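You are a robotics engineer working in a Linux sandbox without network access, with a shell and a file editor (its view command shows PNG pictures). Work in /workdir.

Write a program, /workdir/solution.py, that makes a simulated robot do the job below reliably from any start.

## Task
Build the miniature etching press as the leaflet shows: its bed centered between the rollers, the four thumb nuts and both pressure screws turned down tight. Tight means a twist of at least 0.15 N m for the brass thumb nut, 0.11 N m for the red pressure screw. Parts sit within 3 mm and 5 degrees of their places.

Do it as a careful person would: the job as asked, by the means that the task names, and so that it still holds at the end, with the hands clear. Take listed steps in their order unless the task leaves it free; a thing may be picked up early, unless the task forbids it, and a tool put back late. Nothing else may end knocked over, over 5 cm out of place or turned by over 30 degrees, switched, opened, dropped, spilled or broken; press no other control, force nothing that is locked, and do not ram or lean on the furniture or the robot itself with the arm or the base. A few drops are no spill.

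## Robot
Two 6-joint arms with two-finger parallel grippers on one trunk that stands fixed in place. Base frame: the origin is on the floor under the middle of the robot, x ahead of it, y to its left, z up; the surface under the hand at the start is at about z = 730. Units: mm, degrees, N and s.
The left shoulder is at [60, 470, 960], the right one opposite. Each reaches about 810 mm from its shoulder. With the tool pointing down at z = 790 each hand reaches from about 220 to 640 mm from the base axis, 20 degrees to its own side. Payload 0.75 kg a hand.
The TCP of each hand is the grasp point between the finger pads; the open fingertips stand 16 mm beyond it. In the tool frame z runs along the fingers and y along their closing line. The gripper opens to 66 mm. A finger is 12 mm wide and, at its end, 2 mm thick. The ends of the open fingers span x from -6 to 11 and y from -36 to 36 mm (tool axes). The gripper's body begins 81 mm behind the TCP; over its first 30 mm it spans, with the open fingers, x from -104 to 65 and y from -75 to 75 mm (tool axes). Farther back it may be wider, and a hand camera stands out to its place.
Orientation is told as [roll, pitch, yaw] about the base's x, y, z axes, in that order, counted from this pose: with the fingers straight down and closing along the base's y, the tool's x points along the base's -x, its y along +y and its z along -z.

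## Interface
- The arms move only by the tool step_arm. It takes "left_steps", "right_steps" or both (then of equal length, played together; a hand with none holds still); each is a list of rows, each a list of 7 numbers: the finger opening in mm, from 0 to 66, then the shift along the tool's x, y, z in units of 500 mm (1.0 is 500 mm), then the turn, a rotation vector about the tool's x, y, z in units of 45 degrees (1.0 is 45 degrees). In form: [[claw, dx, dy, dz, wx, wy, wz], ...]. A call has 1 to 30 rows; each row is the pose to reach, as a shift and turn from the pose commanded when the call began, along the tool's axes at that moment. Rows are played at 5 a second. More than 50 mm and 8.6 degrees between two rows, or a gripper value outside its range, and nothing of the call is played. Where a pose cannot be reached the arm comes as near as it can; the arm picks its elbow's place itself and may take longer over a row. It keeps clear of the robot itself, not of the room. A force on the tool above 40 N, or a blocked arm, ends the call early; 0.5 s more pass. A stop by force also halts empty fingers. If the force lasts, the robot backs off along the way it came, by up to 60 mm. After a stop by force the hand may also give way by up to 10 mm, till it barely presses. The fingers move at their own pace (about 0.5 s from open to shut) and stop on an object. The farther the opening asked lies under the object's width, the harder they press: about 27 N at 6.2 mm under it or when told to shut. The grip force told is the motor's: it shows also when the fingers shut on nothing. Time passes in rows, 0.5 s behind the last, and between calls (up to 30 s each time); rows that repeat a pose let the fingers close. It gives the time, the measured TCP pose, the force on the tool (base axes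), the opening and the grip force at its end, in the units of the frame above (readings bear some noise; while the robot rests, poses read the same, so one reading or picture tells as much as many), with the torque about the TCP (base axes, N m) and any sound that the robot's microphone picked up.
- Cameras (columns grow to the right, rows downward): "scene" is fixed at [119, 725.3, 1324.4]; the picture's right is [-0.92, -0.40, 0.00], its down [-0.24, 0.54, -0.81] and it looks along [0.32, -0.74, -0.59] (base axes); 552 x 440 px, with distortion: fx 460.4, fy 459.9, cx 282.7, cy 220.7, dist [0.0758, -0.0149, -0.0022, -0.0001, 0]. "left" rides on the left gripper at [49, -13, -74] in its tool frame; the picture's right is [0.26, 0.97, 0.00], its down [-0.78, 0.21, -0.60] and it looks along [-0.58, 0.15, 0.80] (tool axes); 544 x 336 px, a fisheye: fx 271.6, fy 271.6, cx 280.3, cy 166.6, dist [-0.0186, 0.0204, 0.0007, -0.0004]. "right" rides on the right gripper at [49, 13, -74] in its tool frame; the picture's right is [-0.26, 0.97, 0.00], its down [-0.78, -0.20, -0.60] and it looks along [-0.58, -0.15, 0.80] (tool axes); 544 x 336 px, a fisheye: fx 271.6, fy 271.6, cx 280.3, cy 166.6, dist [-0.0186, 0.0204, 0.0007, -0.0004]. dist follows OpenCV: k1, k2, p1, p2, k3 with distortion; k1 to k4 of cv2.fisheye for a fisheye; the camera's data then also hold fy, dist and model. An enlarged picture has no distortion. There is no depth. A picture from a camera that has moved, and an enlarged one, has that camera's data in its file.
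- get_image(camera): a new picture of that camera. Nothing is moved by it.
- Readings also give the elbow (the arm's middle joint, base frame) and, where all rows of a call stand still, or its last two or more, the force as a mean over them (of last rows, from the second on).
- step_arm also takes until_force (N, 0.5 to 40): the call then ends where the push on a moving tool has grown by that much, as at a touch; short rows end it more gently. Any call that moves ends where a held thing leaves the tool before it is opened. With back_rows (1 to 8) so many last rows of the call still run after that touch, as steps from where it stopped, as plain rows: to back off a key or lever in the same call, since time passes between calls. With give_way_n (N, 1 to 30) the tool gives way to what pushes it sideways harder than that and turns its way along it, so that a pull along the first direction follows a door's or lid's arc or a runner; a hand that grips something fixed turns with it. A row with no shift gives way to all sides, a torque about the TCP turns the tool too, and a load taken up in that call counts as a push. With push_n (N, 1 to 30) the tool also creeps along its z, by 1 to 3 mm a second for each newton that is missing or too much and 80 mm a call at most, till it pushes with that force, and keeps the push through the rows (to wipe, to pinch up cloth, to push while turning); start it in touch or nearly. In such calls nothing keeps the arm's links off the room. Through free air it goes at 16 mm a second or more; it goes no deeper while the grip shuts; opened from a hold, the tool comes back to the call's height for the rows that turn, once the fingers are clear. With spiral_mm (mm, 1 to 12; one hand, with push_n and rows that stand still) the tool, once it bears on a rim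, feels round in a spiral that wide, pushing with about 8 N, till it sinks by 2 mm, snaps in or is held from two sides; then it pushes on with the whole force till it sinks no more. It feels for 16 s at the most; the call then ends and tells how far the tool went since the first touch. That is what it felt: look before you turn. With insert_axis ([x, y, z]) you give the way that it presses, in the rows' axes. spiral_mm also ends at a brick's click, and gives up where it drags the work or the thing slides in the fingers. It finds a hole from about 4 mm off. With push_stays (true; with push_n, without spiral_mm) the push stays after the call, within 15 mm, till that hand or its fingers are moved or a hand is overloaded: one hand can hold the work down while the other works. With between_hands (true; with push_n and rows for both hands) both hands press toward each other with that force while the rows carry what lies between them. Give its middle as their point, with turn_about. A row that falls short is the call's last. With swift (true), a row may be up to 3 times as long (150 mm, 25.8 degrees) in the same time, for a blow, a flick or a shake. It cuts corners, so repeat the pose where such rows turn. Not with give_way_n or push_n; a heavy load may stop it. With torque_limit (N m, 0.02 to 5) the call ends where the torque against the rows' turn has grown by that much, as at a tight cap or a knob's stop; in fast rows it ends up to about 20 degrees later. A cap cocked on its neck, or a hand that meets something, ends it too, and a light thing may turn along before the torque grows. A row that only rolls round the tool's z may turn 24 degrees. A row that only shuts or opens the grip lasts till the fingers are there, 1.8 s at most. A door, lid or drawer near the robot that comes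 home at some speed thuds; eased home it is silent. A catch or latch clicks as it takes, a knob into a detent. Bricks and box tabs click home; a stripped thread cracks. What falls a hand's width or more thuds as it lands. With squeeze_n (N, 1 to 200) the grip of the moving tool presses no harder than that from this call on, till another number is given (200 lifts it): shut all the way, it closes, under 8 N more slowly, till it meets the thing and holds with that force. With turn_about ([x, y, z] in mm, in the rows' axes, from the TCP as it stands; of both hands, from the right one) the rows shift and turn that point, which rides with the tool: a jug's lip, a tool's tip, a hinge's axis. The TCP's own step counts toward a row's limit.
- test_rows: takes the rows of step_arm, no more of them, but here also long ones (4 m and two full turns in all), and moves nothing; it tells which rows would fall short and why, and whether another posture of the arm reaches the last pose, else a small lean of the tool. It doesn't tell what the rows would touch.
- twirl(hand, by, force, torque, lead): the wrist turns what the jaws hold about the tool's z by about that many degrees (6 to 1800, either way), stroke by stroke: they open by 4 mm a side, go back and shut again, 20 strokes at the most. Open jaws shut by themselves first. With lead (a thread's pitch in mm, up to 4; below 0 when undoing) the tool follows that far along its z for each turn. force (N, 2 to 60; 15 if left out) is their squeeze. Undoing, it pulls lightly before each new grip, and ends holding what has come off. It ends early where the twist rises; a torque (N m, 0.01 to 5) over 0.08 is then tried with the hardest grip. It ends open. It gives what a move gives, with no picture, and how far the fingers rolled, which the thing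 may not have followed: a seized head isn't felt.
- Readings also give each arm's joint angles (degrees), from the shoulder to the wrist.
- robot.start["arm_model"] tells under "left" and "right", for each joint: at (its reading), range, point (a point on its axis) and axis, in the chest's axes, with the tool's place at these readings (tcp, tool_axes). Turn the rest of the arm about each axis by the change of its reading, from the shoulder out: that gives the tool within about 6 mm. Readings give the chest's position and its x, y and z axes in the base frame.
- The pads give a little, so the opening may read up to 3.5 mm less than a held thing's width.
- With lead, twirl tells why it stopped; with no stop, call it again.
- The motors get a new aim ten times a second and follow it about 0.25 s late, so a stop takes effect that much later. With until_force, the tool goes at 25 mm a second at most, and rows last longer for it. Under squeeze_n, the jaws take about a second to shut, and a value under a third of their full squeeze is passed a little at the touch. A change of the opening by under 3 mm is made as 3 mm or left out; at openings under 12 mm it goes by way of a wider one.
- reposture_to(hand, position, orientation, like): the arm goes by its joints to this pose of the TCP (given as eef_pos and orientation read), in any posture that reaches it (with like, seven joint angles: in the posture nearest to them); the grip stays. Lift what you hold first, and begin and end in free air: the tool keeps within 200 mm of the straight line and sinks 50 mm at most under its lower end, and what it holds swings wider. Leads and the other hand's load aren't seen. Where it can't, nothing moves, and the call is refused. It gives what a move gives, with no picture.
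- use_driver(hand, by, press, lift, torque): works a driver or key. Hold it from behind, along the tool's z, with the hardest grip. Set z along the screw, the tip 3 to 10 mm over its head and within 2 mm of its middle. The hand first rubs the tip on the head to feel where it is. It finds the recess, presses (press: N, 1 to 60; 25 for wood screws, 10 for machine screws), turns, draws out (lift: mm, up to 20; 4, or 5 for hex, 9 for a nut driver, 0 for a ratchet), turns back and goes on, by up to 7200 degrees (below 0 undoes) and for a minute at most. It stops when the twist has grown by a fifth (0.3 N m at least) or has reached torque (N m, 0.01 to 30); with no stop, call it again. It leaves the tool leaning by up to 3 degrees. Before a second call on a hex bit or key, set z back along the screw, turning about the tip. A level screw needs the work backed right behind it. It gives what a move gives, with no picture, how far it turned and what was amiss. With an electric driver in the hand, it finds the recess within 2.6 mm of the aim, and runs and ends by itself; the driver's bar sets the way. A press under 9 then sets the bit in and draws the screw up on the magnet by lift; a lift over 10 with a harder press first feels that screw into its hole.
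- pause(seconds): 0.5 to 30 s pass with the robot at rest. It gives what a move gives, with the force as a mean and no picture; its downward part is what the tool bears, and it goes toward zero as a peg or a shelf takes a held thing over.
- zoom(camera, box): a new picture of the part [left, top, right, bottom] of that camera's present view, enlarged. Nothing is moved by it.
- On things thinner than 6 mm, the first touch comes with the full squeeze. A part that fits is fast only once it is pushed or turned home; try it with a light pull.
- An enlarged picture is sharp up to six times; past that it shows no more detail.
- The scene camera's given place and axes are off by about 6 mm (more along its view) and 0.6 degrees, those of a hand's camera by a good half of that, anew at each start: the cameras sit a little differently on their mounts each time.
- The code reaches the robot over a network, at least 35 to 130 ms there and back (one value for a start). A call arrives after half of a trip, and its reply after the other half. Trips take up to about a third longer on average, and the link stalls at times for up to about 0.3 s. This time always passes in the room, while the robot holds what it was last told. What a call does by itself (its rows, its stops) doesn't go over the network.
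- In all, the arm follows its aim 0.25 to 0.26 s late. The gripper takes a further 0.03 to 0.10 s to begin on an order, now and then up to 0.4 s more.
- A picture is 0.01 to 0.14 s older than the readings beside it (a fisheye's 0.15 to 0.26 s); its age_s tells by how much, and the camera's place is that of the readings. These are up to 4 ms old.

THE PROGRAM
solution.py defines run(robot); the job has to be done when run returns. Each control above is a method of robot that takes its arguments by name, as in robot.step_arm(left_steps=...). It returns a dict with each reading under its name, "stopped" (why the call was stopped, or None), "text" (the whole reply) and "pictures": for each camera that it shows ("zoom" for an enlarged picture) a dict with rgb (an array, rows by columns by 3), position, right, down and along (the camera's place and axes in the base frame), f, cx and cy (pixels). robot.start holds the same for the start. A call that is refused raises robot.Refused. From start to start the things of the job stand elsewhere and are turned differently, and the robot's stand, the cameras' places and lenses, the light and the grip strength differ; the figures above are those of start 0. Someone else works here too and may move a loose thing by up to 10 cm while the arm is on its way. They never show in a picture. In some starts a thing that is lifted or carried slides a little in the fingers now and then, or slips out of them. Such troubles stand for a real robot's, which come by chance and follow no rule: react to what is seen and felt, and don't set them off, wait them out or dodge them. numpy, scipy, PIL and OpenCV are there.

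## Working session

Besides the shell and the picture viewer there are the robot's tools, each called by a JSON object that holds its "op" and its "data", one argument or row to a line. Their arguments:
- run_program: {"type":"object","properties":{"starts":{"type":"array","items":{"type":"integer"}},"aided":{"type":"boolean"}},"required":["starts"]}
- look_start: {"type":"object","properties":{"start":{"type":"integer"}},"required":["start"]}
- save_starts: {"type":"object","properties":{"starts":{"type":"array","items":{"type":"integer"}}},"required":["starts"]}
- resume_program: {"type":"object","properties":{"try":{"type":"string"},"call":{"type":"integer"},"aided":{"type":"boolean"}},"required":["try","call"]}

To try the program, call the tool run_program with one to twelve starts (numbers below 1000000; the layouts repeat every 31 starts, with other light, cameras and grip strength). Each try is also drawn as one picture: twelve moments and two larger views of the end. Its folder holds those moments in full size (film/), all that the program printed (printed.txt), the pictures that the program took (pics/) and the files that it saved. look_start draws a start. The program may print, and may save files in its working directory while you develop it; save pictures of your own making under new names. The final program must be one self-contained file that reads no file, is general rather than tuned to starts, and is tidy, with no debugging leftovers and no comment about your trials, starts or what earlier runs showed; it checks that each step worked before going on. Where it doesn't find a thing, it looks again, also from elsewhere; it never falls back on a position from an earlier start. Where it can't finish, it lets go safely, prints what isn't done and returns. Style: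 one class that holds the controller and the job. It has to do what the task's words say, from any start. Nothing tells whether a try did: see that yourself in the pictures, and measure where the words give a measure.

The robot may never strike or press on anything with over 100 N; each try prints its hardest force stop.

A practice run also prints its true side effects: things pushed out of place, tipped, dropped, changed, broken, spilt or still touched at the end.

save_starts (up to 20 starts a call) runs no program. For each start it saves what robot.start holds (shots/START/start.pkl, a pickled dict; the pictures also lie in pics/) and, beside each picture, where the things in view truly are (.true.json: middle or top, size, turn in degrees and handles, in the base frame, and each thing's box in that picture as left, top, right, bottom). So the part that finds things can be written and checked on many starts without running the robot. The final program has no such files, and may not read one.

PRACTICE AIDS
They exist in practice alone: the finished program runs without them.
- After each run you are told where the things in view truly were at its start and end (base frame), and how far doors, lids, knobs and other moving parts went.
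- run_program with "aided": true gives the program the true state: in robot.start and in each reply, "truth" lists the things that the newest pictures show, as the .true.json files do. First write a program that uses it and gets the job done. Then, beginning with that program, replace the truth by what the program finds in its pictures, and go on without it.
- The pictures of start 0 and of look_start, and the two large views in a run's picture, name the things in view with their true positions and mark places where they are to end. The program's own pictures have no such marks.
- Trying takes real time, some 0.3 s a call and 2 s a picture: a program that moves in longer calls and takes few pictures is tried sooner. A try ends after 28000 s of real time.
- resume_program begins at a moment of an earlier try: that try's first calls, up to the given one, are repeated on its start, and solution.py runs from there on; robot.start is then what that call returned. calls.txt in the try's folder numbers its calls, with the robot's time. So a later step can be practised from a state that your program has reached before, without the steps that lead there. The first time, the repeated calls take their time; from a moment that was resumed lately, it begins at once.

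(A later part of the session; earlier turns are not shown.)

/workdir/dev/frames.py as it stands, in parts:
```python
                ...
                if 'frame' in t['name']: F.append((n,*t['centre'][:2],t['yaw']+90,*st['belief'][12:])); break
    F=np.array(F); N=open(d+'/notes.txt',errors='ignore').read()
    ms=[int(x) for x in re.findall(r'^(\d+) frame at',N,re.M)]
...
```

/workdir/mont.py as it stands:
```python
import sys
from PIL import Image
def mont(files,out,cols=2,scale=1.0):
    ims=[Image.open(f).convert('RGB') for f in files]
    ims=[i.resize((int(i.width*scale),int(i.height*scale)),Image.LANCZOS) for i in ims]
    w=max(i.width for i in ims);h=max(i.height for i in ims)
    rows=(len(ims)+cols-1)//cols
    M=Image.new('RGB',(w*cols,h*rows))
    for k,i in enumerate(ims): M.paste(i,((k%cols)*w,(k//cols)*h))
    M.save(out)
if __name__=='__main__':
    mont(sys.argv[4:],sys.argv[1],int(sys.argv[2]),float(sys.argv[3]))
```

{"op": "run_program", "data": {
  "starts": [87,88,89,91,92,114,117,121,131,133,143,146],
  "aided": false
}}

```text
start 87: the program ran to its end; ended at 1730 s after 1098 calls; force stops 0; side effects: none; picture: runs/063_start87/film.png
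truly, at the start (base frame, mm): handwheel roller middle [438.0, -245.0, 755.0], turned -107.0 degrees; miniature press bed middle [406.0, 91.0, 734.0], turned -77.0 degrees; plain steel roller middle [506.0, -255.0, 755.0], turned -107.0 degrees; brass lower bearing middle [238.0, 56.0, 739.0], turned -30.0 degrees; black upper bearing middle [561.0, -93.0, 741.0], turned 167.0 degrees; press bridge middle [308.0, 207.0, 736.0], turned 88.0 degrees; brass lower bearing middle [536.0, 79.0, 739.0], turned -159.0 degrees; black upper bearing middle [472.0, 223.0, 741.0], turned -57.0 degrees; press bridge middle [551.0, 298.0, 736.0], turned -24.0 degrees; brass thumb nut middle [359.0, -263.0, 737.0], turned -68.0 degrees; brass thumb nut middle [279.0, -162.0, 737.0], turned -119.0 degrees; red pressure screw middle [419.0, -367.0, 758.0], turned -66.0 degrees; brass thumb nut middle [286.0, -303.0, 737.0], turned 23.0 degrees; brass thumb nut middle [275.0, -255.0, 737.0], turned -90.0 degrees; red pressure screw middle [440.0, -414.0, 758.0], turned -66.0 degrees; miniature press frame middle [415.0, -70.0, 782.0], turned -90.0 degrees
truly, at the end (base frame, mm): handwheel roller middle [313.0, -22.0, 760.0], turned -94.0 degrees; miniature press bed middle [313.0, -12.0, 777.0], turned -94.0 degrees; plain steel roller middle [314.0, -12.0, 794.0], turned -93.0 degrees; brass lower bearing middle [316.0, 30.0, 757.0], turned -94.0 degrees; black upper bearing middle [316.0, 30.0, 797.0], turned 86.0 degrees; press bridge middle [311.0, -54.0, 818.0], turned 86.0 degrees; brass lower bearing middle [311.0, -53.0, 757.0], turned -94.0 degrees; black upper bearing middle [311.0, -53.0, 797.0], turned -93.0 degrees; press bridge middle [315.0, 30.0, 818.0],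 turned -93.0 degrees; brass thumb nut middle [281.0, -51.0, 829.0], turned -51.0 degrees; brass thumb nut middle [346.0, 29.0, 829.0], turned 39.0 degrees; red pressure screw middle [315.0, 30.0, 831.0], turned -173.0 degrees; brass thumb nut middle [341.0, -55.0, 829.0], turned 101.0 degrees; brass thumb nut middle [286.0, 32.0, 829.0], turned 165.0 degrees; red pressure screw middle [311.0, -54.0, 831.0], turned 22.0 degrees; screw block middle [430.0, -391.0, 741.0], turned -66.0 degrees

start 88: the program ran to its end; ended at 1833 s after 1195 calls; force stops 0; side effects: none; picture: runs/063_start88/film.png
truly, at the start (base frame, mm): handwheel roller middle [455.0, -103.0, 755.0], turned -103.0 degrees; miniature press bed middle [382.0, 243.0, 734.0], turned -96.0 degrees; plain steel roller middle [523.0, -109.0, 755.0], turned -103.0 degrees; brass lower bearing middle [676.0, 347.0, 739.0], turned -179.0 degrees; black upper bearing middle [520.0, 203.0, 741.0], turned -83.0 degrees; press bridge middle [477.0, 379.0, 736.0], turned -12.0 degrees; brass lower bearing middle [639.0, 269.0, 739.0], turned 173.0 degrees; black upper bearing middle [271.0, 358.0, 741.0], turned 144.0 degrees; press bridge middle [375.0, 427.0, 736.0], turned 66.0 degrees; brass thumb nut middle [262.0, 3.0, 737.0], turned -122.0 degrees; brass thumb nut middle [263.0, -101.0, 737.0], turned -61.0 degrees; red pressure screw middle [355.0, -134.0, 739.0], turned -126.0 degrees; brass thumb nut middle [386.0, -58.0, 737.0], turned -58.0 degrees; brass thumb nut middle [275.0, -203.0, 737.0], turned -116.0 degrees; red pressure screw middle [472.0, -276.0, 758.0], turned -113.0 degrees; roller rest middle [490.0, -99.0, 743.0], turned -103.0 degrees
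truly, at the end (base frame, mm): handwheel roller middle [318.0, -24.0, 760.0], turned -85.0 degrees; miniature press bed middle [317.0, -14.0, 777.0], turned -86.0 degrees; plain steel roller middle [316.0, -13.0, 794.0], turned -86.0 degrees; black upper bearing middle [319.0, -56.0, 797.0], turned -86.0 degrees; press bridge middle [319.0, -56.0, 818.0], turned -86.0 degrees; brass lower bearing middle [313.0, 28.0, 757.0], turned 94.0 degrees; black upper bearing middle [313.0, 28.0, 797.0], turned 94.0 degrees; press bridge middle [313.0, 28.0, 818.0], turned 94.0 degrees; brass thumb nut middle [350.0, -53.0, 829.0], turned -42.0 degrees; brass thumb nut middle [343.0, 30.0, 829.0], turned 96.0 degrees; red pressure screw middle [313.0, 28.0, 831.0], turned -132.0 degrees; brass thumb nut middle [290.0, -58.0, 829.0], turned -58.0 degrees; brass thumb nut middle [284.0, 26.0, 829.0], turned 163.0 degrees; red pressure screw middle [319.0, -56.0, 831.0], turned -36.0 degrees; screw block middle [481.0, -252.0, 741.0], turned -113.0 degrees; roller rest middle [490.0, -99.0, 743.0], turned -103.0 degrees

start 89: the program ran to its end; ended at 1603 s after 1021 calls; force stops 0; side effects: none; picture: runs/063_start89/film.png
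truly, at the start (base frame, mm): handwheel roller middle [452.0, -248.0, 755.0], turned -81.0 degrees; miniature press bed middle [522.0, 53.0, 734.0], turned 97.0 degrees; plain steel roller middle [517.0, -227.0, 755.0], turned -81.0 degrees; brass lower bearing middle [358.0, 145.0, 739.0], turned -150.0 degrees; black upper bearing middle [287.0, 9.0, 741.0], turned -173.0 degrees; press bridge middle [579.0, 188.0, 736.0], turned 45.0 degrees; brass lower bearing middle [309.0, 215.0, 739.0], turned -144.0 degrees; black upper bearing middle [385.0, 82.0, 741.0], turned -15.0 degrees; press bridge middle [500.0, 296.0, 736.0], turned -154.0 degrees; brass thumb nut middle [357.0, -188.0, 737.0], turned -71.0 degrees; brass thumb nut middle [315.0, -251.0, 737.0], turned -94.0 degrees; red pressure screw middle [555.0, -410.0, 758.0], turned -124.0 degrees; brass thumb nut middle [283.0, -197.0, 737.0], turned -127.0 degrees; brass thumb nut middle [412.0, -351.0, 737.0], turned -111.0 degrees; red pressure screw middle [526.0, -453.0, 758.0], turned -124.0 degrees; miniature press frame middle [465.0, -70.0, 782.0], turned -90.0 degrees
truly, at the end (base frame, mm): handwheel roller middle [310.0, -30.0, 760.0], turned -92.0 degrees; miniature press bed middle [310.0, -20.0, 777.0], turned 87.0 degrees; plain steel roller middle [310.0, -20.0, 794.0], turned -92.0 degrees; brass lower bearing middle [309.0, -62.0, 757.0], turned -93.0 degrees; black upper bearing middle [308.0, -62.0, 797.0], turned 87.0 degrees; press bridge middle [308.0, -61.0, 818.0], turned 87.0 degrees; brass lower bearing middle [312.0, 22.0, 757.0], turned -92.0 degrees; black upper bearing middle [313.0, 22.0, 797.0], turned 88.0 degrees; press bridge middle [312.0, 22.0, 818.0],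 turned -92.0 degrees; brass thumb nut middle [343.0, 21.0, 829.0], turned 84.0 degrees; brass thumb nut middle [279.0, -60.0, 829.0], turned -98.0 degrees; red pressure screw middle [312.0, 22.0, 831.0], turned 141.0 degrees; brass thumb nut middle [283.0, 23.0, 829.0], turned 123.0 degrees; brass thumb nut middle [338.0, -63.0, 829.0], turned -19.0 degrees; red pressure screw middle [308.0, -61.0, 831.0], turned -37.0 degrees; screw block middle [540.0, -431.0, 741.0], turned -124.0 degrees

start 91: the program ran to its end; ended at 1646 s after 1076 calls; force stops 0; side effects: none; picture: runs/063_start91/film.png
truly, at the start (base frame, mm): handwheel roller middle [533.0, -85.0, 755.0], turned -78.0 degrees; miniature press bed middle [442.0, 227.0, 734.0], turned -89.0 degrees; plain steel roller middle [598.0, -62.0, 755.0], turned -78.0 degrees; brass lower bearing middle [340.0, 142.0, 739.0], turned -34.0 degrees; black upper bearing middle [585.0, 105.0, 741.0], turned 22.0 degrees; press bridge middle [576.0, 188.0, 736.0], turned -2.0 degrees; brass lower bearing middle [358.0, 453.0, 739.0], turned -138.0 degrees; black upper bearing middle [552.0, 327.0, 741.0], turned -110.0 degrees; press bridge middle [351.0, 323.0, 736.0], turned 10.0 degrees; brass thumb nut middle [436.0, -41.0, 737.0], turned -117.0 degrees; brass thumb nut middle [333.0, -98.0, 737.0], turned -75.0 degrees; red pressure screw middle [466.0, -244.0, 758.0], turned -95.0 degrees; brass thumb nut middle [289.0, -139.0, 737.0], turned -16.0 degrees; brass thumb nut middle [430.0, -122.0, 737.0], turned -123.0 degrees; red pressure screw middle [461.0, -296.0, 758.0], turned -95.0 degrees; miniature press frame middle [465.0, 80.0, 782.0], turned -90.0 degrees
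truly, at the end (base frame, mm): handwheel roller middle [323.0, -29.0, 760.0], turned -85.0 degrees; miniature press bed middle [321.0, -20.0, 777.0], turned -85.0 degrees; plain steel roller middle [322.0, -20.0, 794.0], turned -85.0 degrees; brass lower bearing middle [325.0, -62.0, 757.0], turned 95.0 degrees; black upper bearing middle [318.0, 21.0, 797.0], turned 95.0 degrees; press bridge middle [325.0, -63.0, 818.0], turned 95.0 degrees; brass lower bearing middle [318.0, 22.0, 757.0], turned -85.0 degrees; black upper bearing middle [326.0, -62.0, 797.0], turned -84.0 degrees; press bridge middle [317.0, 21.0, 818.0], turned 95.0 degrees; brass thumb nut middle [347.0, 25.0, 829.0], turned 102.0 degrees; brass thumb nut middle [355.0, -59.0, 829.0], turned -26.0 degrees; red pressure screw middle [317.0, 21.0, 831.0], turned 151.0 degrees; brass thumb nut middle [295.0, -65.0, 829.0], turned -24.0 degrees; brass thumb nut middle [287.0, 19.0, 829.0], turned 139.0 degrees; red pressure screw middle [325.0, -63.0, 831.0], turned -30.0 degrees; screw block middle [465.0, -269.0, 741.0], turned -97.0 degrees

start 92: the program ran to its end; ended at 1919 s after 1187 calls; force stops 0; side effects: none; picture: runs/063_start92/film.png
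truly, at the start (base frame, mm): handwheel roller middle [569.0, -90.0, 755.0], turned -91.0 degrees; miniature press bed middle [483.0, 301.0, 734.0], turned -59.0 degrees; plain steel roller middle [637.0, -81.0, 755.0], turned -91.0 degrees; brass lower bearing middle [528.0, 417.0, 739.0], turned -101.0 degrees; black upper bearing middle [351.0, 354.0, 741.0], turned -2.0 degrees; press bridge middle [434.0, 527.0, 736.0], turned 89.0 degrees; brass lower bearing middle [618.0, 264.0, 739.0], turned -164.0 degrees; black upper bearing middle [369.0, 452.0, 741.0], turned 92.0 degrees; press bridge middle [639.0, 367.0, 736.0], turned 54.0 degrees; brass thumb nut middle [495.0, -33.0, 737.0], turned -102.0 degrees; brass thumb nut middle [481.0, 28.0, 737.0], turned -121.0 degrees; red pressure screw middle [516.0, -103.0, 739.0], turned 114.0 degrees; brass thumb nut middle [371.0, -121.0, 737.0], turned 76.0 degrees; brass thumb nut middle [438.0, -44.0, 737.0], turned -169.0 degrees; red pressure screw middle [495.0, -296.0, 739.0], turned 75.0 degrees; screw block middle [485.0, -136.0, 741.0], turned -84.0 degrees
truly, at the end (base frame, mm): handwheel roller middle [324.0, -25.0, 759.0], turned -82.0 degrees; miniature press bed middle [322.0, -15.0, 776.0], turned 99.0 degrees; plain steel roller middle [322.0, -16.0, 793.0], turned -81.0 degrees; brass lower bearing middle [317.0, 26.0, 756.0], turned -81.0 degrees; black upper bearing middle [328.0, -57.0, 796.0], turned -81.0 degrees; press bridge middle [316.0, 26.0, 817.0], turned 98.0 degrees; black upper bearing middle [316.0, 26.0, 796.0], turned 99.0 degrees; press bridge middle [328.0, -57.0, 817.0], turned 99.0 degrees; brass thumb nut middle [298.0, -61.0, 827.0], turned -93.0 degrees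; brass thumb nut middle [345.0, 31.0, 828.0], turned 163.0 degrees; red pressure screw middle [316.0, 26.0, 830.0], turned 2.0 degrees; brass thumb nut middle [286.0, 22.0, 827.0], turned -26.0 degrees; brass thumb nut middle [358.0, -52.0, 829.0], turned -62.0 degrees; red pressure screw middle [327.0, -57.0, 830.0], turned 53.0 degrees; screw block middle [484.0, -136.0, 741.0], turned -85.0 degrees

start 114: the program ran to its end; ended at 1827 s after 1206 calls; force stops 0; side effects: none; picture: runs/063_start114/film.png
truly, at the start (base frame, mm): handwheel roller middle [445.0, -156.0, 755.0], turned -90.0 degrees; miniature press bed middle [427.0, 219.0, 734.0], turned -105.0 degrees; plain steel roller middle [513.0, -147.0, 755.0], turned -90.0 degrees; brass lower bearing middle [415.0, -55.0, 739.0], turned -78.0 degrees; black upper bearing middle [531.0, 437.0, 741.0], turned -170.0 degrees; press bridge middle [273.0, 245.0, 736.0], turned -40.0 degrees; brass lower bearing middle [563.0, 346.0, 739.0], turned -170.0 degrees; black upper bearing middle [472.0, 441.0, 741.0], turned -6.0 degrees; press bridge middle [430.0, 351.0, 736.0], turned -166.0 degrees; brass thumb nut middle [255.0, -25.0, 737.0], turned 99.0 degrees; brass thumb nut middle [249.0, -90.0, 737.0], turned -60.0 degrees; red pressure screw middle [389.0, -205.0, 739.0], turned -48.0 degrees; brass thumb nut middle [308.0, -144.0, 737.0], turned -56.0 degrees; brass thumb nut middle [243.0, -141.0, 737.0], turned -42.0 degrees; red pressure screw middle [488.0, -320.0, 758.0], turned -80.0 degrees; miniature press frame middle [415.0, 80.0, 782.0], turned -90.0 degrees
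truly, at the end (base frame, mm): handwheel roller middle [324.0, -25.0, 760.0], turned -85.0 degrees; miniature press bed middle [323.0, -16.0, 777.0], turned -85.0 degrees; plain steel roller middle [323.0, -16.0, 794.0], turned -86.0 degrees; brass lower bearing middle [327.0, -57.0, 757.0], turned -85.0 degrees; black upper bearing middle [327.0, -57.0, 797.0], turned 94.0 degrees; press bridge middle [326.0, -58.0, 818.0], turned 95.0 degrees; brass lower bearing middle [320.0, 26.0, 757.0], turned -85.0 degrees; black upper bearing middle [320.0, 26.0, 797.0], turned -85.0 degrees; press bridge middle [319.0, 26.0, 818.0], turned -85.0 degrees; brass thumb nut middle [296.0, -60.0, 829.0], turned -26.0 degrees; brass thumb nut middle [356.0, -55.0, 829.0], turned -92.0 degrees; red pressure screw middle [319.0, 26.0, 831.0], turned -75.0 degrees; brass thumb nut middle [349.0, 29.0, 829.0], turned 90.0 degrees; brass thumb nut middle [290.0, 24.0, 829.0], turned 104.0 degrees; red pressure screw middle [326.0, -58.0, 831.0], turned -1.0 degrees; screw block middle [485.0, -294.0, 741.0], turned -79.0 degrees

start 117: the program ran to its end; ended at 1956 s after 1257 calls; force stops 0; side effects: none; picture: runs/063_start117/film.png
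truly, at the start (base frame, mm): handwheel roller middle [627.0, -179.0, 755.0], turned -67.0 degrees; miniature press bed middle [550.0, 184.0, 734.0], turned -87.0 degrees; plain steel roller middle [685.0, -143.0, 755.0], turned -67.0 degrees; brass lower bearing middle [668.0, 251.0, 739.0], turned -118.0 degrees; black upper bearing middle [714.0, 363.0, 741.0], turned -88.0 degrees; press bridge middle [414.0, 99.0, 736.0], turned 23.0 degrees; brass lower bearing middle [465.0, 265.0, 739.0], turned -158.0 degrees; black upper bearing middle [647.0, 355.0, 741.0], turned -139.0 degrees; press bridge middle [395.0, 18.0, 736.0], turned 73.0 degrees; brass thumb nut middle [422.0, -81.0, 737.0], turned -151.0 degrees; brass thumb nut middle [369.0, -38.0, 737.0], turned -92.0 degrees; red pressure screw middle [553.0, -320.0, 758.0], turned -114.0 degrees; brass thumb nut middle [507.0, -85.0, 737.0], turned -67.0 degrees; brass thumb nut middle [495.0, -185.0, 737.0], turned -93.0 degrees; red pressure screw middle [533.0, -367.0, 758.0], turned -114.0 degrees; miniature press frame middle [565.0, 30.0, 782.0], turned -90.0 degrees
truly, at the end (base frame, mm): handwheel roller middle [358.0, 20.0, 759.0], turned -85.0 degrees; miniature press bed middle [357.0, 28.0, 776.0], turned -85.0 degrees; plain steel roller middle [356.0, 29.0, 792.0], turned 95.0 degrees; brass lower bearing middle [354.0, 71.0, 756.0], turned -85.0 degrees; black upper bearing middle [353.0, 70.0, 796.0], turned -85.0 degrees; press bridge middle [352.0, 70.0, 817.0], turned 95.0 degrees; press bridge middle [359.0, -13.0, 817.0], turned 95.0 degrees; brass thumb nut middle [383.0, 73.0, 828.0], turned -132.0 degrees; brass thumb nut middle [389.0, -11.0, 828.0], turned -35.0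 degrees; red pressure screw middle [352.0, 70.0, 830.0], turned -76.0 degrees; brass thumb nut middle [323.0, 68.0, 827.0], turned -106.0 degrees; brass thumb nut middle [330.0, -16.0, 827.0], turned -70.0 degrees; red pressure screw middle [359.0, -13.0, 830.0], turned -33.0 degrees; screw block middle [544.0, -344.0, 741.0], turned -113.0 degrees

start 121: the program ran to its end; ended at 1662 s after 1087 calls; force stops 0; side effects: none; picture: runs/063_start121/film.png
truly, at the start (base frame, mm): handwheel roller middle [563.0, -209.0, 755.0], turned -108.0 degrees; miniature press bed middle [617.0, 95.0, 734.0], turned -91.0 degrees; plain steel roller middle [631.0, -220.0, 755.0], turned -108.0 degrees; brass lower bearing middle [432.0, -64.0, 739.0], turned 52.0 degrees; black upper bearing middle [681.0, 185.0, 741.0], turned -7.0 degrees; press bridge middle [544.0, 301.0, 736.0], turned 144.0 degrees; brass lower bearing middle [390.0, 168.0, 739.0], turned 159.0 degrees; black upper bearing middle [610.0, 266.0, 741.0], turned -120.0 degrees; press bridge middle [508.0, 178.0, 736.0], turned 105.0 degrees; brass thumb nut middle [456.0, -113.0, 737.0], turned -102.0 degrees; brass thumb nut middle [490.0, -182.0, 737.0], turned 19.0 degrees; red pressure screw middle [626.0, -343.0, 758.0], turned -102.0 degrees; brass thumb nut middle [403.0, -149.0, 737.0], turned -106.0 degrees; brass thumb nut middle [378.0, -204.0, 737.0], turned -73.0 degrees; red pressure screw middle [615.0, -394.0, 758.0], turned -102.0 degrees; roller rest middle [599.0, -207.0, 743.0], turned -108.0 degrees
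truly, at the end (base frame, mm): handwheel roller middle [354.0, 6.0, 758.0], turned -90.0 degrees; miniature press bed middle [354.0, 16.0, 776.0], turned -90.0 degrees; plain steel roller middle [354.0, 15.0, 792.0], turned -90.0 degrees; black upper bearing middle [354.0, 58.0, 796.0], turned 90.0 degrees; press bridge middle [354.0, 57.0, 817.0], turned 90.0 degrees; brass lower bearing middle [355.0, 58.0, 756.0], turned -90.0 degrees; press bridge middle [353.0, -26.0, 817.0], turned 90.0 degrees; brass thumb nut middle [384.0, 58.0, 828.0], turned -66.0 degrees; brass thumb nut middle [323.0, -26.0, 827.0], turned 39.0 degrees; red pressure screw middle [353.0, 57.0, 830.0], turned -93.0 degrees; brass thumb nut middle [324.0, 58.0, 827.0], turned 125.0 degrees; brass thumb nut middle [383.0, -26.0, 828.0], turned -7.0 degrees; screw block middle [620.0, -368.0, 741.0], turned -102.0 degrees; roller rest middle [598.0, -207.0, 743.0], turned -108.0 degrees

start 131: the program ran to its end; ended at 1886 s after 1152 calls; force stops 0; side effects: none; picture: runs/063_start131/film.png
truly, at the start (base frame, mm): handwheel roller middle [572.0, -225.0, 755.0], turned -90.0 degrees; miniature press bed middle [525.0, 167.0, 734.0], turned -93.0 degrees; plain steel roller middle [640.0, -215.0, 755.0], turned -90.0 degrees; brass lower bearing middle [595.0, 275.0, 739.0], turned 38.0 degrees; black upper bearing middle [680.0, 246.0, 741.0], turned -134.0 degrees; press bridge middle [334.0, 172.0, 736.0], turned -29.0 degrees; brass lower bearing middle [426.0, 87.0, 739.0], turned 95.0 degrees; black upper bearing middle [708.0, 188.0, 741.0], turned 70.0 degrees; press bridge middle [521.0, 353.0, 736.0], turned -176.0 degrees; brass thumb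 nut middle [483.0, -180.0, 737.0], turned -81.0 degrees; brass thumb nut middle [338.0, -112.0, 737.0], turned -81.0 degrees; red pressure screw middle [492.0, -306.0, 758.0], turned -88.0 degrees; brass thumb nut middle [440.0, -123.0, 737.0], turned -51.0 degrees; brass thumb nut middle [418.0, -242.0, 737.0], turned -157.0 degrees; red pressure screw middle [494.0, -358.0, 758.0], turned -88.0 degrees; miniature press frame middle [515.0, -20.0, 782.0], turned -90.0 degrees
truly, at the end (base frame, mm): handwheel roller middle [315.0, -31.0, 759.0], turned -89.0 degrees; miniature press bed middle [315.0, -22.0, 776.0], turned -89.0 degrees; plain steel roller middle [314.0, -21.0, 793.0], turned -89.0 degrees; brass lower bearing middle [314.0, 20.0, 756.0], turned 91.0 degrees; press bridge middle [314.0, -64.0, 817.0], turned -89.0 degrees; black upper bearing middle [313.0, 20.0, 796.0], turned -89.0 degrees; press bridge middle [313.0, 20.0, 817.0], turned -89.0 degrees; brass thumb nut middle [284.0, -64.0, 827.0], turned -66.0 degrees; brass thumb nut middle [343.0, 21.0, 828.0], turned 29.0 degrees; red pressure screw middle [312.0, 20.0, 830.0], turned 168.0 degrees; brass thumb nut middle [283.0, 20.0, 827.0], turned -153.0 degrees; brass thumb nut middle [344.0, -63.0, 828.0], turned -74.0 degrees; screw block middle [493.0, -332.0, 741.0], turned -88.0 degrees; roller rest middle [604.0, -213.0, 743.0], turned -91.0 degrees

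start 133: the program ran to its end; ended at 1798 s after 1131 calls; force stops 0; side effects: none; picture: runs/063_start133/film.png
truly, at the start (base frame, mm): handwheel roller middle [575.0, -199.0, 755.0], turned -95.0 degrees; miniature press bed middle [503.0, 173.0, 734.0], turned -84.0 degrees; plain steel roller middle [644.0, -195.0, 755.0], turned -95.0 degrees; brass lower bearing middle [482.0, -64.0, 739.0], turned -39.0 degrees; black upper bearing middle [355.0, 284.0, 741.0], turned 112.0 degrees; press bridge middle [354.0, 103.0, 736.0], turned -171.0 degrees; brass lower bearing middle [510.0, 390.0, 739.0], turned -86.0 degrees; black upper bearing middle [675.0, 349.0, 741.0], turned 135.0 degrees; press bridge middle [564.0, 312.0, 736.0], turned -85.0 degrees; brass thumb nut middle [320.0, -56.0, 737.0], turned -110.0 degrees; brass thumb nut middle [444.0, -134.0, 737.0], turned -75.0 degrees; red pressure screw middle [508.0, -168.0, 739.0], turned 11.0 degrees; brass thumb nut middle [397.0, -148.0, 737.0], turned -108.0 degrees; brass thumb nut middle [386.0, -283.0, 737.0], turned -63.0 degrees; red pressure screw middle [497.0, -254.0, 758.0], turned -101.0 degrees; miniature press frame middle [515.0, 30.0, 782.0], turned -90.0 degrees
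truly, at the end (base frame, mm): handwheel roller middle [318.0, -20.0, 759.0], turned -83.0 degrees; miniature press bed middle [317.0, -11.0, 776.0], turned -83.0 degrees; plain steel roller middle [317.0, -11.0, 793.0], turned -83.0 degrees; brass lower bearing middle [322.0, -52.0, 756.0], turned -83.0 degrees; black upper bearing middle [321.0, -52.0, 796.0], turned -83.0 degrees; press bridge middle [312.0, 31.0, 817.0], turned -83.0 degrees; brass lower bearing middle [312.0, 32.0, 756.0], turned -83.0 degrees; black upper bearing middle [312.0, 31.0, 796.0], turned -83.0 degrees; press bridge middle [322.0, -52.0, 817.0], turned -83.0 degrees; brass thumb nut middle [351.0, -48.0, 828.0], turned -44.0 degrees; brass thumb nut middle [341.0, 35.0, 828.0], turned 73.0 degrees; red pressure screw middle [312.0, 31.0, 830.0], turned -160.0 degrees; brass thumb nut middle [282.0, 28.0, 827.0], turned 156.0 degrees; brass thumb nut middle [291.0, -55.0, 827.0], turned -42.0 degrees; red pressure screw middle [321.0, -52.0, 830.0], turned -29.0 degrees; screw block middle [507.0, -228.0, 741.0], turned -102.0 degrees

start 143: the program ran to its end; ended at 1779 s after 1177 calls; force stops 0; side effects: none; picture: runs/063_start143/film.png
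truly, at the start (base frame, mm): handwheel roller middle [571.0, -124.0, 755.0], turned -97.0 degrees; miniature press bed middle [510.0, 218.0, 734.0], turned -71.0 degrees; plain steel roller middle [639.0, -122.0, 755.0], turned -97.0 degrees; brass lower bearing middle [550.0, 417.0, 739.0], turned -67.0 degrees; black upper bearing middle [663.0, 381.0, 741.0], turned -59.0 degrees; press bridge middle [446.0, 366.0, 736.0], turned 93.0 degrees; brass lower bearing middle [607.0, 326.0, 739.0], turned -1.0 degrees; black upper bearing middle [690.0, 285.0, 741.0], turned 43.0 degrees; press bridge middle [354.0, 158.0, 736.0], turned 137.0 degrees; brass thumb nut middle [351.0, 88.0, 737.0], turned -77.0 degrees; brass thumb nut middle [436.0, -18.0, 737.0], turned 46.0 degrees; red pressure screw middle [460.0, -170.0, 739.0], turned -35.0 degrees; brass thumb nut middle [372.0, -127.0, 737.0], turned -70.0 degrees; brass thumb nut middle [351.0, -220.0, 737.0], turned -68.0 degrees; red pressure screw middle [466.0, -267.0, 758.0], turned -84.0 degrees; miniature press frame middle [515.0, 80.0, 782.0], turned -90.0 degrees
truly, at the end (base frame, mm): handwheel roller middle [311.0, -24.0, 759.0], turned -86.0 degrees; miniature press bed middle [310.0, -15.0, 776.0], turned -86.0 degrees; plain steel roller middle [310.0, -14.0, 792.0], turned -86.0 degrees; brass lower bearing middle [308.0, 27.0, 756.0], turned -86.0 degrees; black upper bearing middle [313.0, -56.0, 796.0], turned -86.0 degrees; press bridge middle [312.0, -56.0, 817.0], turned 94.0 degrees; black upper bearing middle [307.0, 27.0, 796.0], turned -86.0 degrees; press bridge middle [307.0, 27.0, 817.0], turned -86.0 degrees; brass thumb nut middle [343.0, -55.0, 828.0], turned -44.0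 degrees; brass thumb nut middle [337.0, 29.0, 828.0], turned -118.0 degrees; red pressure screw middle [307.0, 27.0, 830.0], turned -119.0 degrees; brass thumb nut middle [277.0, 25.0, 827.0], turned -178.0 degrees; brass thumb nut middle [283.0, -59.0, 827.0], turned -58.0 degrees; red pressure screw middle [312.0, -56.0, 830.0], turned -42.0 degrees; screw block middle [466.0, -241.0, 741.0], turned -82.0 degrees

start 146: the program ran to its end; ended at 1594 s after 1010 calls; force stops 0; side effects: none; picture: runs/063_start146/film.png
truly, at the start (base frame, mm): handwheel roller middle [373.0, -98.0, 755.0], turned -79.0 degrees; miniature press bed middle [401.0, 193.0, 734.0], turned -90.0 degrees; plain steel roller middle [438.0, -74.0, 755.0], turned -79.0 degrees; brass lower bearing middle [553.0, 251.0, 739.0], turned 65.0 degrees; black upper bearing middle [258.0, 264.0, 741.0], turned -133.0 degrees; press bridge middle [290.0, 355.0, 736.0], turned -60.0 degrees; brass lower bearing middle [538.0, 54.0, 739.0], turned 4.0 degrees; black upper bearing middle [502.0, 384.0, 741.0], turned 148.0 degrees; press bridge middle [420.0, 383.0, 736.0], turned 56.0 degrees; brass thumb nut middle [234.0, 71.0, 737.0], turned -95.0 degrees; brass thumb nut middle [291.0, -47.0, 737.0], turned 3.0 degrees; red pressure screw middle [479.0, -229.0, 758.0], turned -58.0 degrees; brass thumb nut middle [221.0, -40.0, 737.0], turned -92.0 degrees; brass thumb nut middle [283.0, -252.0, 737.0], turned -71.0 degrees; red pressure screw middle [507.0, -274.0, 758.0], turned -58.0 degrees; roller rest middle [404.0, -79.0, 743.0], turned -79.0 degrees
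truly, at the end (base frame, mm): handwheel roller middle [312.0, 41.0, 760.0], turned -85.0 degrees; miniature press bed middle [311.0, 50.0, 777.0], turned -85.0 degrees; plain steel roller middle [311.0, 50.0, 794.0], turned -85.0 degrees; black upper bearing middle [315.0, 9.0, 797.0], turned -85.0 degrees; press bridge middle [315.0, 8.0, 818.0], turned -85.0 degrees; brass lower bearing middle [307.0, 92.0, 757.0], turned -85.0 degrees; black upper bearing middle [307.0, 92.0, 797.0], turned 95.0 degrees; press bridge middle [308.0, 92.0, 818.0], turned 95.0 degrees; brass thumb nut middle [344.0, 11.0, 829.0], turned -130.0 degrees; brass thumb nut middle [337.0, 95.0, 829.0], turned 174.0 degrees; red pressure screw middle [308.0, 92.0, 831.0], turned -45.0 degrees; brass thumb nut middle [277.0, 90.0, 829.0], turned 6.0 degrees; brass thumb nut middle [285.0, 6.0, 829.0], turned -57.0 degrees; red pressure screw middle [315.0, 8.0, 831.0], turned 17.0 degrees; screw block middle [493.0, -252.0, 741.0], turned -58.0 degrees; roller rest middle [404.0, -79.0, 743.0], turned -78.0 degrees
```

```bash
cd /workdir; for s in 87 88 89 91 92 114 117 121 131 133 143 146; do echo "$s: $(wc -c < runs/063_start$s/printed.txt) $(cat runs/063_start$s/printed.txt)"; done; ls runs/063_start121 runs/063_start121/film; head -20 runs/063_start121/calls.txt; grep -il -E "thud|crack" runs/063_start*/calls.txt
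```

```text
87: 0 
88: 0 
89: 0 
91: 0 
92: 0 
114: 0 
117: 0 
121: 0 
131: 0 
133: 0 
143: 0 
146: 0 
runs/063_start121:
calls.txt
film
film.png
pics
printed.txt
solution.py

runs/063_start121/film:
00_0s.png
01_49s.png
02_105s.png
03_164s.png
04_259s.png
05_401s.png
06_550s.png
07_715s.png
08_882s.png
09_1089s.png
10_1346s.png
11_1662s.png
1 1.7 s reposture_to
2 2.9 s reposture_to
3 3.9 s step_arm
4 3.9 s zoom
5 5.4 s step_arm
6 7.1 s reposture_to
7 8.1 s step_arm
8 8.1 s get_image
9 8.2 s get_image
10 8.3 s zoom
11 10.6 s reposture_to
12 11.6 s step_arm
13 11.6 s zoom
14 14.1 s reposture_to
15 15.1 s step_arm
16 15.1 s zoom
17 17.0 s reposture_to
18 17.9 s step_arm
19 18.0 s zoom
20 18.3 s get_image
```

View /workdir/runs/063_start121/film.png

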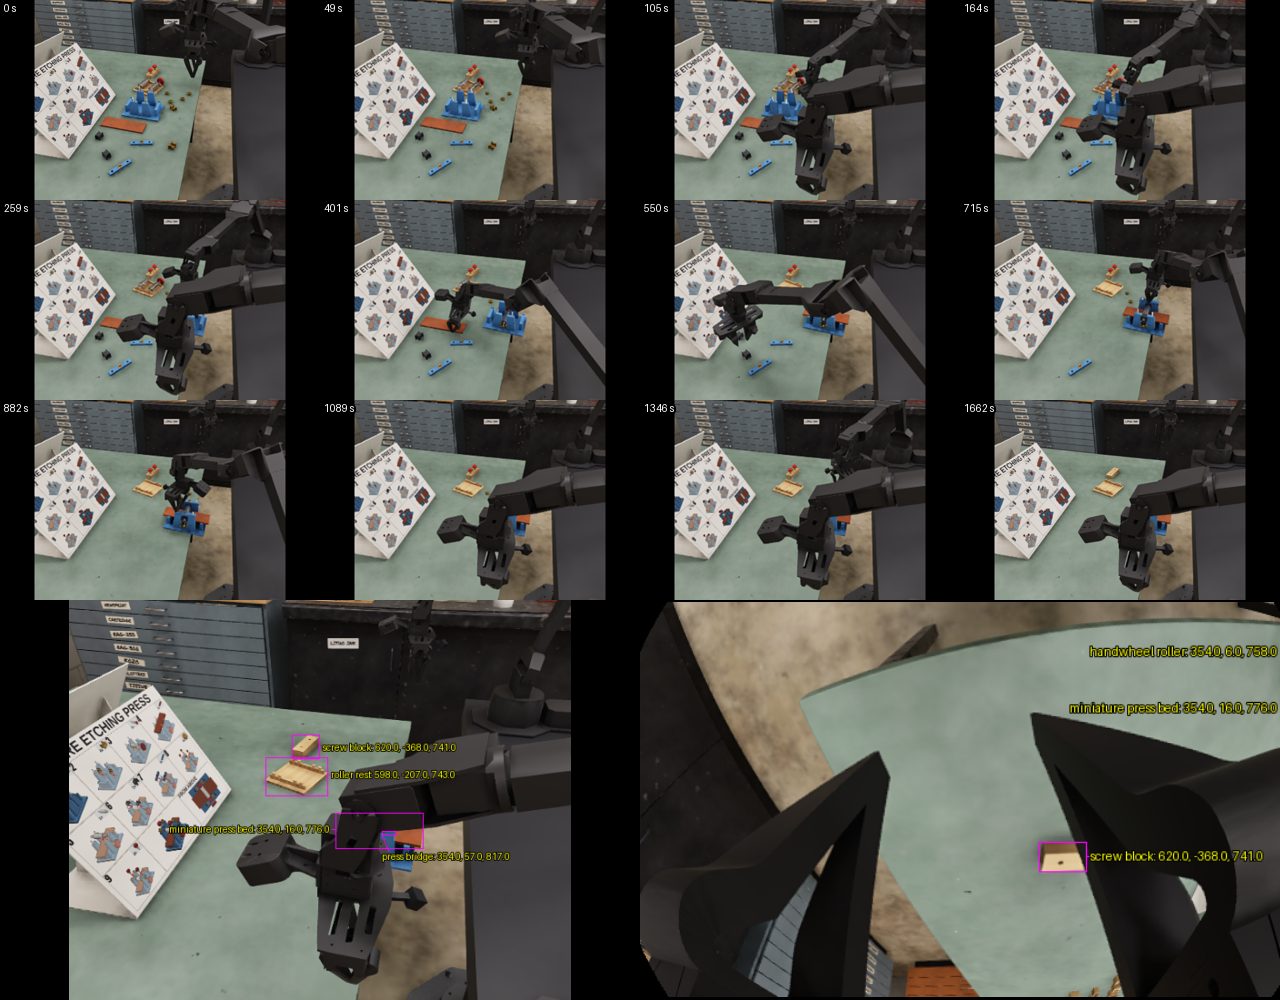

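```bash
cd /workdir; fs=""; for s in 87 88 89 91 92 114 117 121 131 133 143 146; do f=$(ls runs/063_start$s/pics/*.png | sort -V | tail -2 | head -1); fs="$fs $f"; done; echo $fs; python3 mont.py pics/a.png 4 0.7 $fs
```

```text
runs/063_start87/pics/1159_zoom.png runs/063_start88/pics/1256_zoom.png runs/063_start89/pics/1080_zoom.png runs/063_start91/pics/1137_zoom.png runs/063_start92/pics/1250_zoom.png runs/063_start114/pics/1268_zoom.png runs/063_start117/pics/1321_zoom.png runs/063_start121/pics/1146_zoom.png runs/063_start131/pics/1213_zoom.png runs/063_start133/pics/1192_zoom.png runs/063_start143/pics/1238_zoom.png runs/063_start146/pics/1068_zoom.png
```

View /workdir/pics/a.png

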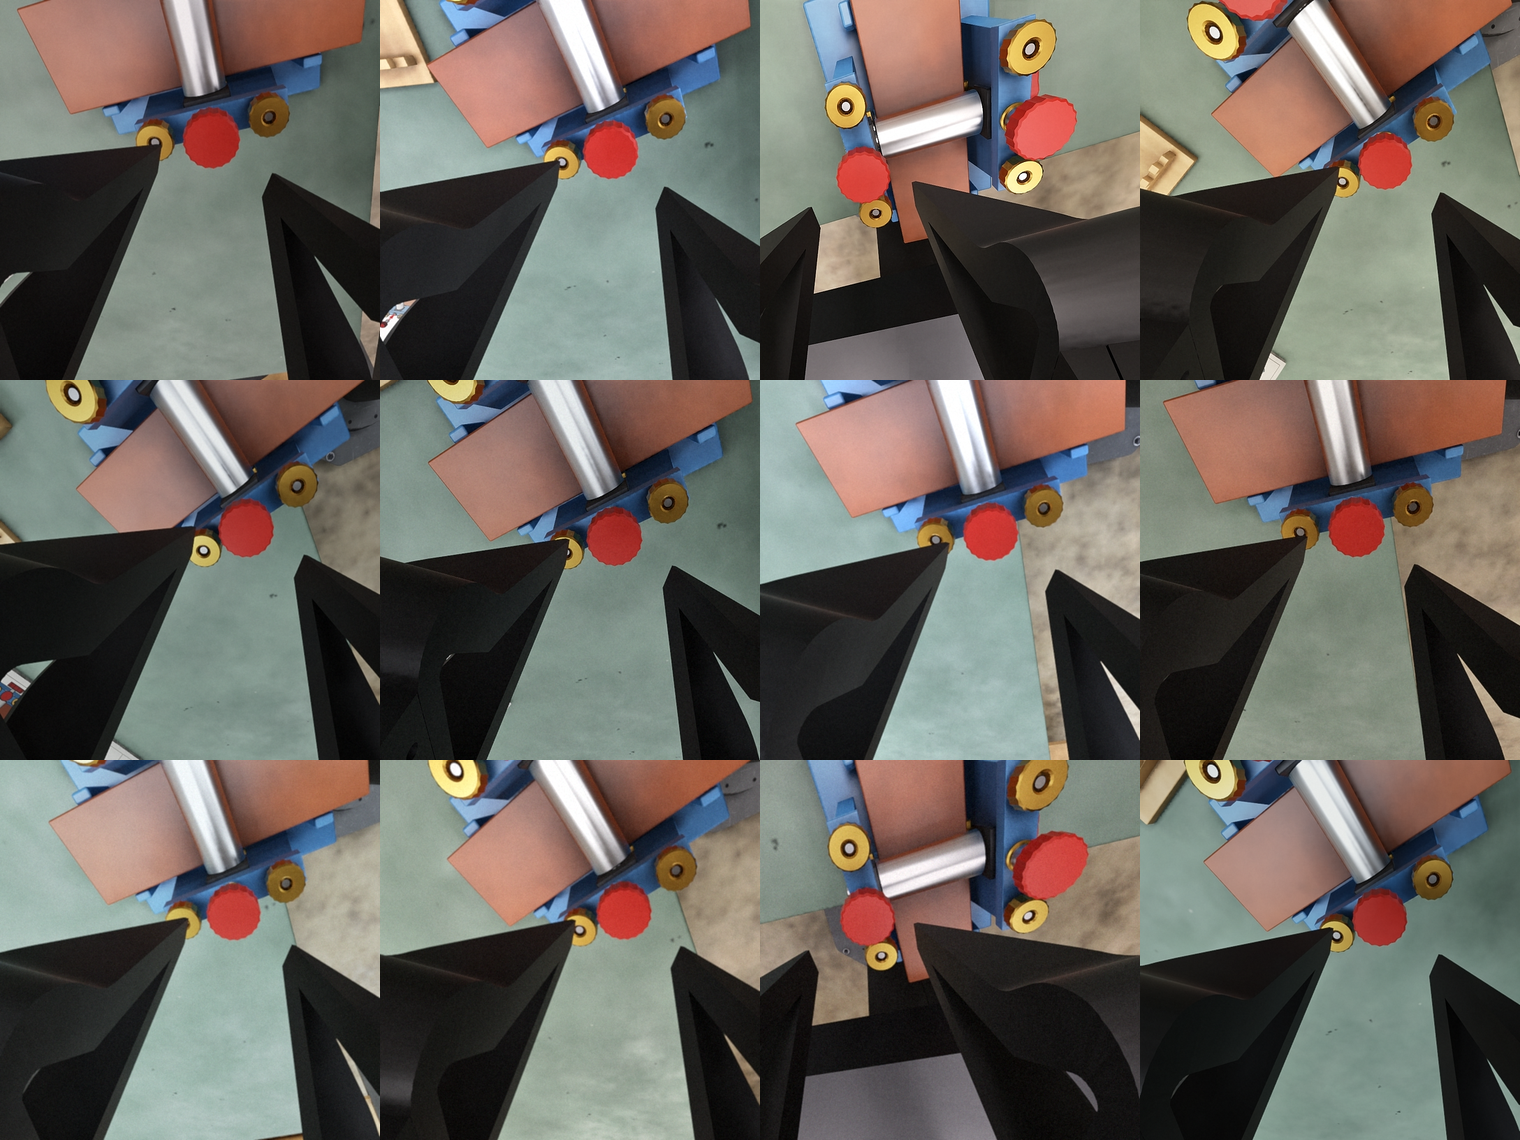

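```bash
cd /workdir; for r in 046 048 052 056 059; do for d in runs/${r}_start*; do grep -H "FAILED" $d/notes.txt | sed 's/runs\///; s/\/notes.txt//; s/!!!! FAILED RuntimeError//' | cut -c1-190; done; done | grep -v "not where it was" | head -150
```

```text
046_start102:939 ('the pressure screw is out of reach') t 1450.7 ['screw_on', 'fetch', 'relay']
046_start102:969 ('no pressure screw can be found') t 1494.3 ['screw_on', 'fetch']
046_start102:1008 ('no pressure screw can be found') t 1549.3 ['screw_on', 'fetch']
046_start107:580 ('there is no room for the fingers') t 782.4 ['lay', 'fetch', 'take', 'take', 'grip', 'close_in']
046_start109:437 ("the upper bearing isn't down in its place") t 559.2 ['lay', 'confirm']
046_start111:166 ('there is no room for the fingers') t 204.3 ['place_frame', 'bring_frame', 'relay', 'take', 'take', 'grip', 'close_in']
046_start111:531 ("the upper bearing isn't down in its place") t 716.7 ['lay', 'confirm']
046_start96:121 ('stopped in row 2 (right hand): the held thing left the tool; the commanded pose is now the measured one') t 136.4 ['place_frame', 'bring_frame', 'move_frame', 'move_frame',
046_start96:156 ("the frame's way isn't clear") t 188.2 ['place_frame', 'bring_frame', 'move_frame', 'move_frame']
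046_start98:539 ('stopped in row 4 (left hand): the held thing left the tool; the commanded pose is now the measured one') t 736.6 ['lay', 'insert', 'insert', 'travel', 'swing', 'glide', 'pl
046_start98:642 ('no upper bearing can be found') t 834.6 ['lay', 'fetch']
046_start98:751 ('no upper bearing can be found') t 940.3 ['lay', 'fetch']
046_start98:856 ('no upper bearing can be found') t 1043.1 ['lay', 'fetch']
046_start98:1069 ('no upper bearing can be found') t 1240.4 ['lay', 'fetch']
046_start98:1180 ('no upper bearing can be found') t 1348.5 ['lay', 'fetch']
046_start98:1285 ('no upper bearing can be found') t 1450.5 ['lay', 'fetch']
046_start98:1495 ('no upper bearing can be found') t 1646.1 ['lay', 'fetch']
046_start98:1605 ('no upper bearing can be found') t 1753.4 ['lay', 'fetch']
046_start98:1711 ('no upper bearing can be found') t 1855.3 ['lay', 'fetch']
046_start98:1921 ('no upper bearing can be found') t 2049.6 ['lay', 'fetch']
046_start98:2031 ('no upper bearing can be found') t 2155.8 ['lay', 'fetch']
048_start21:171 ('there is no room for the fingers') t 203.4 ['place_frame', 'bring_frame', 'relay', 'take', 'take', 'grip', 'close_in']
048_start22:202 ('the frame is out of reach') t 245.1 ['place_frame', 'bring_frame', 'move_frame', 'move_frame', 'handle_for']
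048_start22:205 ('the frame is out of reach') t 251.7 ['place_frame', 'bring_frame', 'move_frame', 'move_frame', 'handle_for']
048_start22:210 ('the frame is out of reach') t 258.6 ['place_frame', 'bring_frame', 'move_frame', 'move_frame', 'handle_for']
048_start22:212 ('the frame is out of reach') t 263.1 ['place_frame', 'bring_frame', 'move_frame', 'move_frame', 'handle_for']
048_start22:269 ('the frame is out of reach') t 317.3 ['place_frame', 'bring_frame', 'move_frame', 'move_frame', 'handle_for']
048_start22:276 ('the frame is out of reach') t 327.2 ['place_frame', 'bring_frame', 'move_frame', 'move_frame', 'handle_for']
048_start22:278 ('the frame is out of reach') t 331.0 ['place_frame', 'bring_frame', 'move_frame', 'move_frame', 'handle_for']
048_start22:341 ('the frame is out of reach') t 394.9 ['place_frame', 'bring_frame', 'move_frame', 'move_frame', 'handle_for']
048_start22:348 ('the frame is out of reach') t 405.0 ['place_frame', 'bring_frame', 'move_frame', 'move_frame', 'handle_for']
048_start22:350 ('the frame is out of reach') t 408.9 ['place_frame', 'bring_frame', 'move_frame', 'move_frame', 'handle_for']
048_start22:411 ('the frame is out of reach') t 463.4 ['place_frame', 'bring_frame', 'move_frame', 'move_frame', 'handle_for']
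048_start22:418 ('the frame is out of reach') t 473.3 ['place_frame', 'bring_frame', 'move_frame', 'move_frame', 'handle_for']
052_start158:123 ('stopped in row 2 (right hand): the held thing left the tool; the commanded pose is now the measured one') t 134.3 ['place_frame', 'bring_frame', 'move_frame', 'move_frame'
052_start158:516 ("the upper bearing isn't down in its place") t 670.4 ['lay', 'confirm']
052_start158:656 ('stopped in row 7 (right hand): the held thing left the tool; the commanded pose is now the measured one') t 867.9 ['screw_on', 'fetch', 'take', 'take', 'rise', 'rise', 'pl
052_start164:930 ('the pressure screw is out of reach') t 1436.0 ['screw_on', 'fetch', 'relay']
052_start53:474 ('there is no room for the fingers') t 666.1 ['lay', 'fetch', 'take', 'take', 'grip', 'close_in']
052_start54:222 ('there is no room for the fingers') t 266.9 ['place_frame', 'bring_frame', 'relay', 'take', 'take', 'grip', 'close_in']
052_start84:443 ('there is no room for the fingers') t 620.3 ['lay', 'fetch', 'take', 'take', 'grip', 'close_in']
052_start84:612 ('there is no room for the fingers') t 844.4 ['screw_on', 'fetch', 'take', 'take', 'grip', 'close_in']
056_start24:426 ('the plain roller is out of reach') t 554.6 ['lay', 'fetch', 'relay']
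056_start55:352 ('stopped in row 11 (right hand): the force on the tool passed its limit at 40 N (the readings are from after the stop); the commanded pose is now the measured one') t 495.7 
056_start55:358 ("the frame can't be seen") t 502.8 ['lay', 'insert', 'insert']
056_start55:427 ('the plain roller is out of reach') t 607.2 ['lay', 'fetch', 'relay']
056_start55:777 ('stopped in row 8 (right hand): the held thing left the tool; the commanded pose is now the measured one') t 1130.3 ['screw_on', 'fetch', 'take', 'take', 'rise', 'rise', 'pl
056_start59:457 ('stopped in row 8 (left hand): the held thing left the tool; the commanded pose is now the measured one') t 647.8 ['lay', 'fetch', 'take', 'take', 'rise', 'rise', 'play', 'f
056_start59:480 ('stopped in row 4 (left hand): the held thing left the tool; the commanded pose is now the measured one') t 680.4 ['lay', 'insert', 'insert', 'travel', 'swing', 'glide', 'pl
059_start48:436 ('the bed has turned in the fingers') t 557.6 ['lay', 'insert', 'insert']
059_start50:590 ('stopped in row 8 (left hand): the held thing left the tool; the commanded pose is now the measured one') t 801.9 ['lay', 'fetch', 'take', 'take', 'rise', 'rise', 'play', 'f
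059_start57:477 ("the plain roller isn't down in its place") t 629.5 ['lay', 'confirm']
059_start60:492 ("the upper bearing isn't down in its place") t 687.8 ['lay', 'confirm']
059_start61:124 ('stopped in row 2 (left hand): the held thing left the tool; the commanded pose is now the measured one') t 136.4 ['place_frame', 'bring_frame', 'move_frame', 'move_frame', 
059_start61:411 ("the plain roller isn't down in its place") t 541.6 ['lay', 'confirm']
059_start61:433 ('stopped in row 2 (right hand): the held thing left the tool; the commanded pose is now the measured one') t 566.8 ['lay', 'insert', 'insert', 'travel', 'swing', 'glide', 'p
059_start61:496 ('the grasp missed') t 648.4 ['lay', 'fetch', 'relay', 'take', 'take', 'grip']
059_start61:517 ('the grasp missed') t 682.8 ['lay', 'fetch', 'take', 'take', 'grip']
059_start61:632 ('the fingers met something') t 817.5 ['lay', 'fetch', 'take', 'take', 'grip', 'close_in']
059_start61:654 ('the grasp missed') t 851.8 ['lay', 'fetch', 'take', 'take', 'grip']
059_start61:674 ('the fingers met something') t 884.5 ['lay', 'fetch', 'take', 'take', 'grip', 'close_in']
059_start61:826 ('the grasp missed') t 1044.5 ['lay', 'fetch', 'take', 'take', 'grip']
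059_start61:857 ('the fingers met something') t 1096.8 ['lay', 'fetch', 'take', 'take', 'grip', 'close_in']
059_start61:876 ('the grasp missed') t 1126.3 ['lay', 'fetch', 'take', 'take', 'grip']
059_start61:958 ('the grasp missed') t 1212.1 ['lay', 'fetch', 'take', 'take', 'grip']
059_start61:986 ('the grasp missed') t 1257.8 ['lay', 'fetch', 'take', 'take', 'grip']
059_start83:153 ('there is no room for the fingers') t 188.5 ['place_frame', 'bring_frame', 'relay', 'take', 'take', 'grip', 'close_in']
059_start83:171 ('stopped in row 8 (right hand): the held thing left the tool; the commanded pose is now the measured one') t 222.6 ['place_frame', 'bring_frame', 'relay', 'take', 'take', 'r
059_start85:143 ('stopped in row 2 (left hand): the held thing left the tool; the commanded pose is now the measured one') t 154.4 ['place_frame', 'bring_frame', 'move_frame', 'move_frame', 
059_start85:197 ('there is no room for the fingers') t 236.0 ['place_frame', 'bring_frame', 'relay', 'take', 'take', 'grip', 'close_in']
059_start85:275 ('stopped (right hand): the held thing left the tool; the commanded pose is now the measured one') t 346.9 ['place_frame', 'bring_frame', 'relay', 'put_aside', 'put_aside', '
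059_start85:795 ('stopped in row 4 (left hand): the held thing left the tool; the commanded pose is now the measured one') t 1031.0 ['lay', 'insert', 'insert', 'travel', 'swing', 'glide', 'p
059_start85:824 ('no bridge can be found') t 1068.1 ['lay', 'fetch']
059_start85:858 ('no bridge can be found') t 1112.4 ['lay', 'fetch']
059_start86:397 ('the plain roller is out of reach') t 515.1 ['lay', 'fetch', 'relay']
059_start86:429 ('no plain roller can be found') t 560.2 ['lay', 'fetch']
059_start86:489 ('the grasp missed') t 632.1 ['lay', 'fetch', 'relay', 'take', 'take', 'grip']
059_start86:509 ('the grasp missed') t 664.1 ['lay', 'fetch', 'relay', 'take', 'take', 'grip']
059_start86:572 ('the grasp missed') t 730.9 ['lay', 'fetch', 'take', 'take', 'grip']
059_start86:635 ('the grasp missed') t 815.2 ['lay', 'fetch', 'take', 'take', 'grip']
059_start86:690 ('the grasp missed') t 890.7 ['lay', 'fetch', 'relay', 'take', 'take', 'grip']
059_start86:752 ('the grasp missed') t 957.3 ['lay', 'fetch', 'take', 'take', 'grip']
059_start86:814 ('the grasp missed') t 1042.6 ['lay', 'fetch', 'take', 'take', 'grip']
059_start86:928 ('the grasp missed') t 1170.6 ['lay', 'fetch', 'relay', 'take', 'take', 'grip']
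059_start86:946 ('the plain roller is out of reach') t 1196.5 ['lay', 'fetch', 'relay']
```

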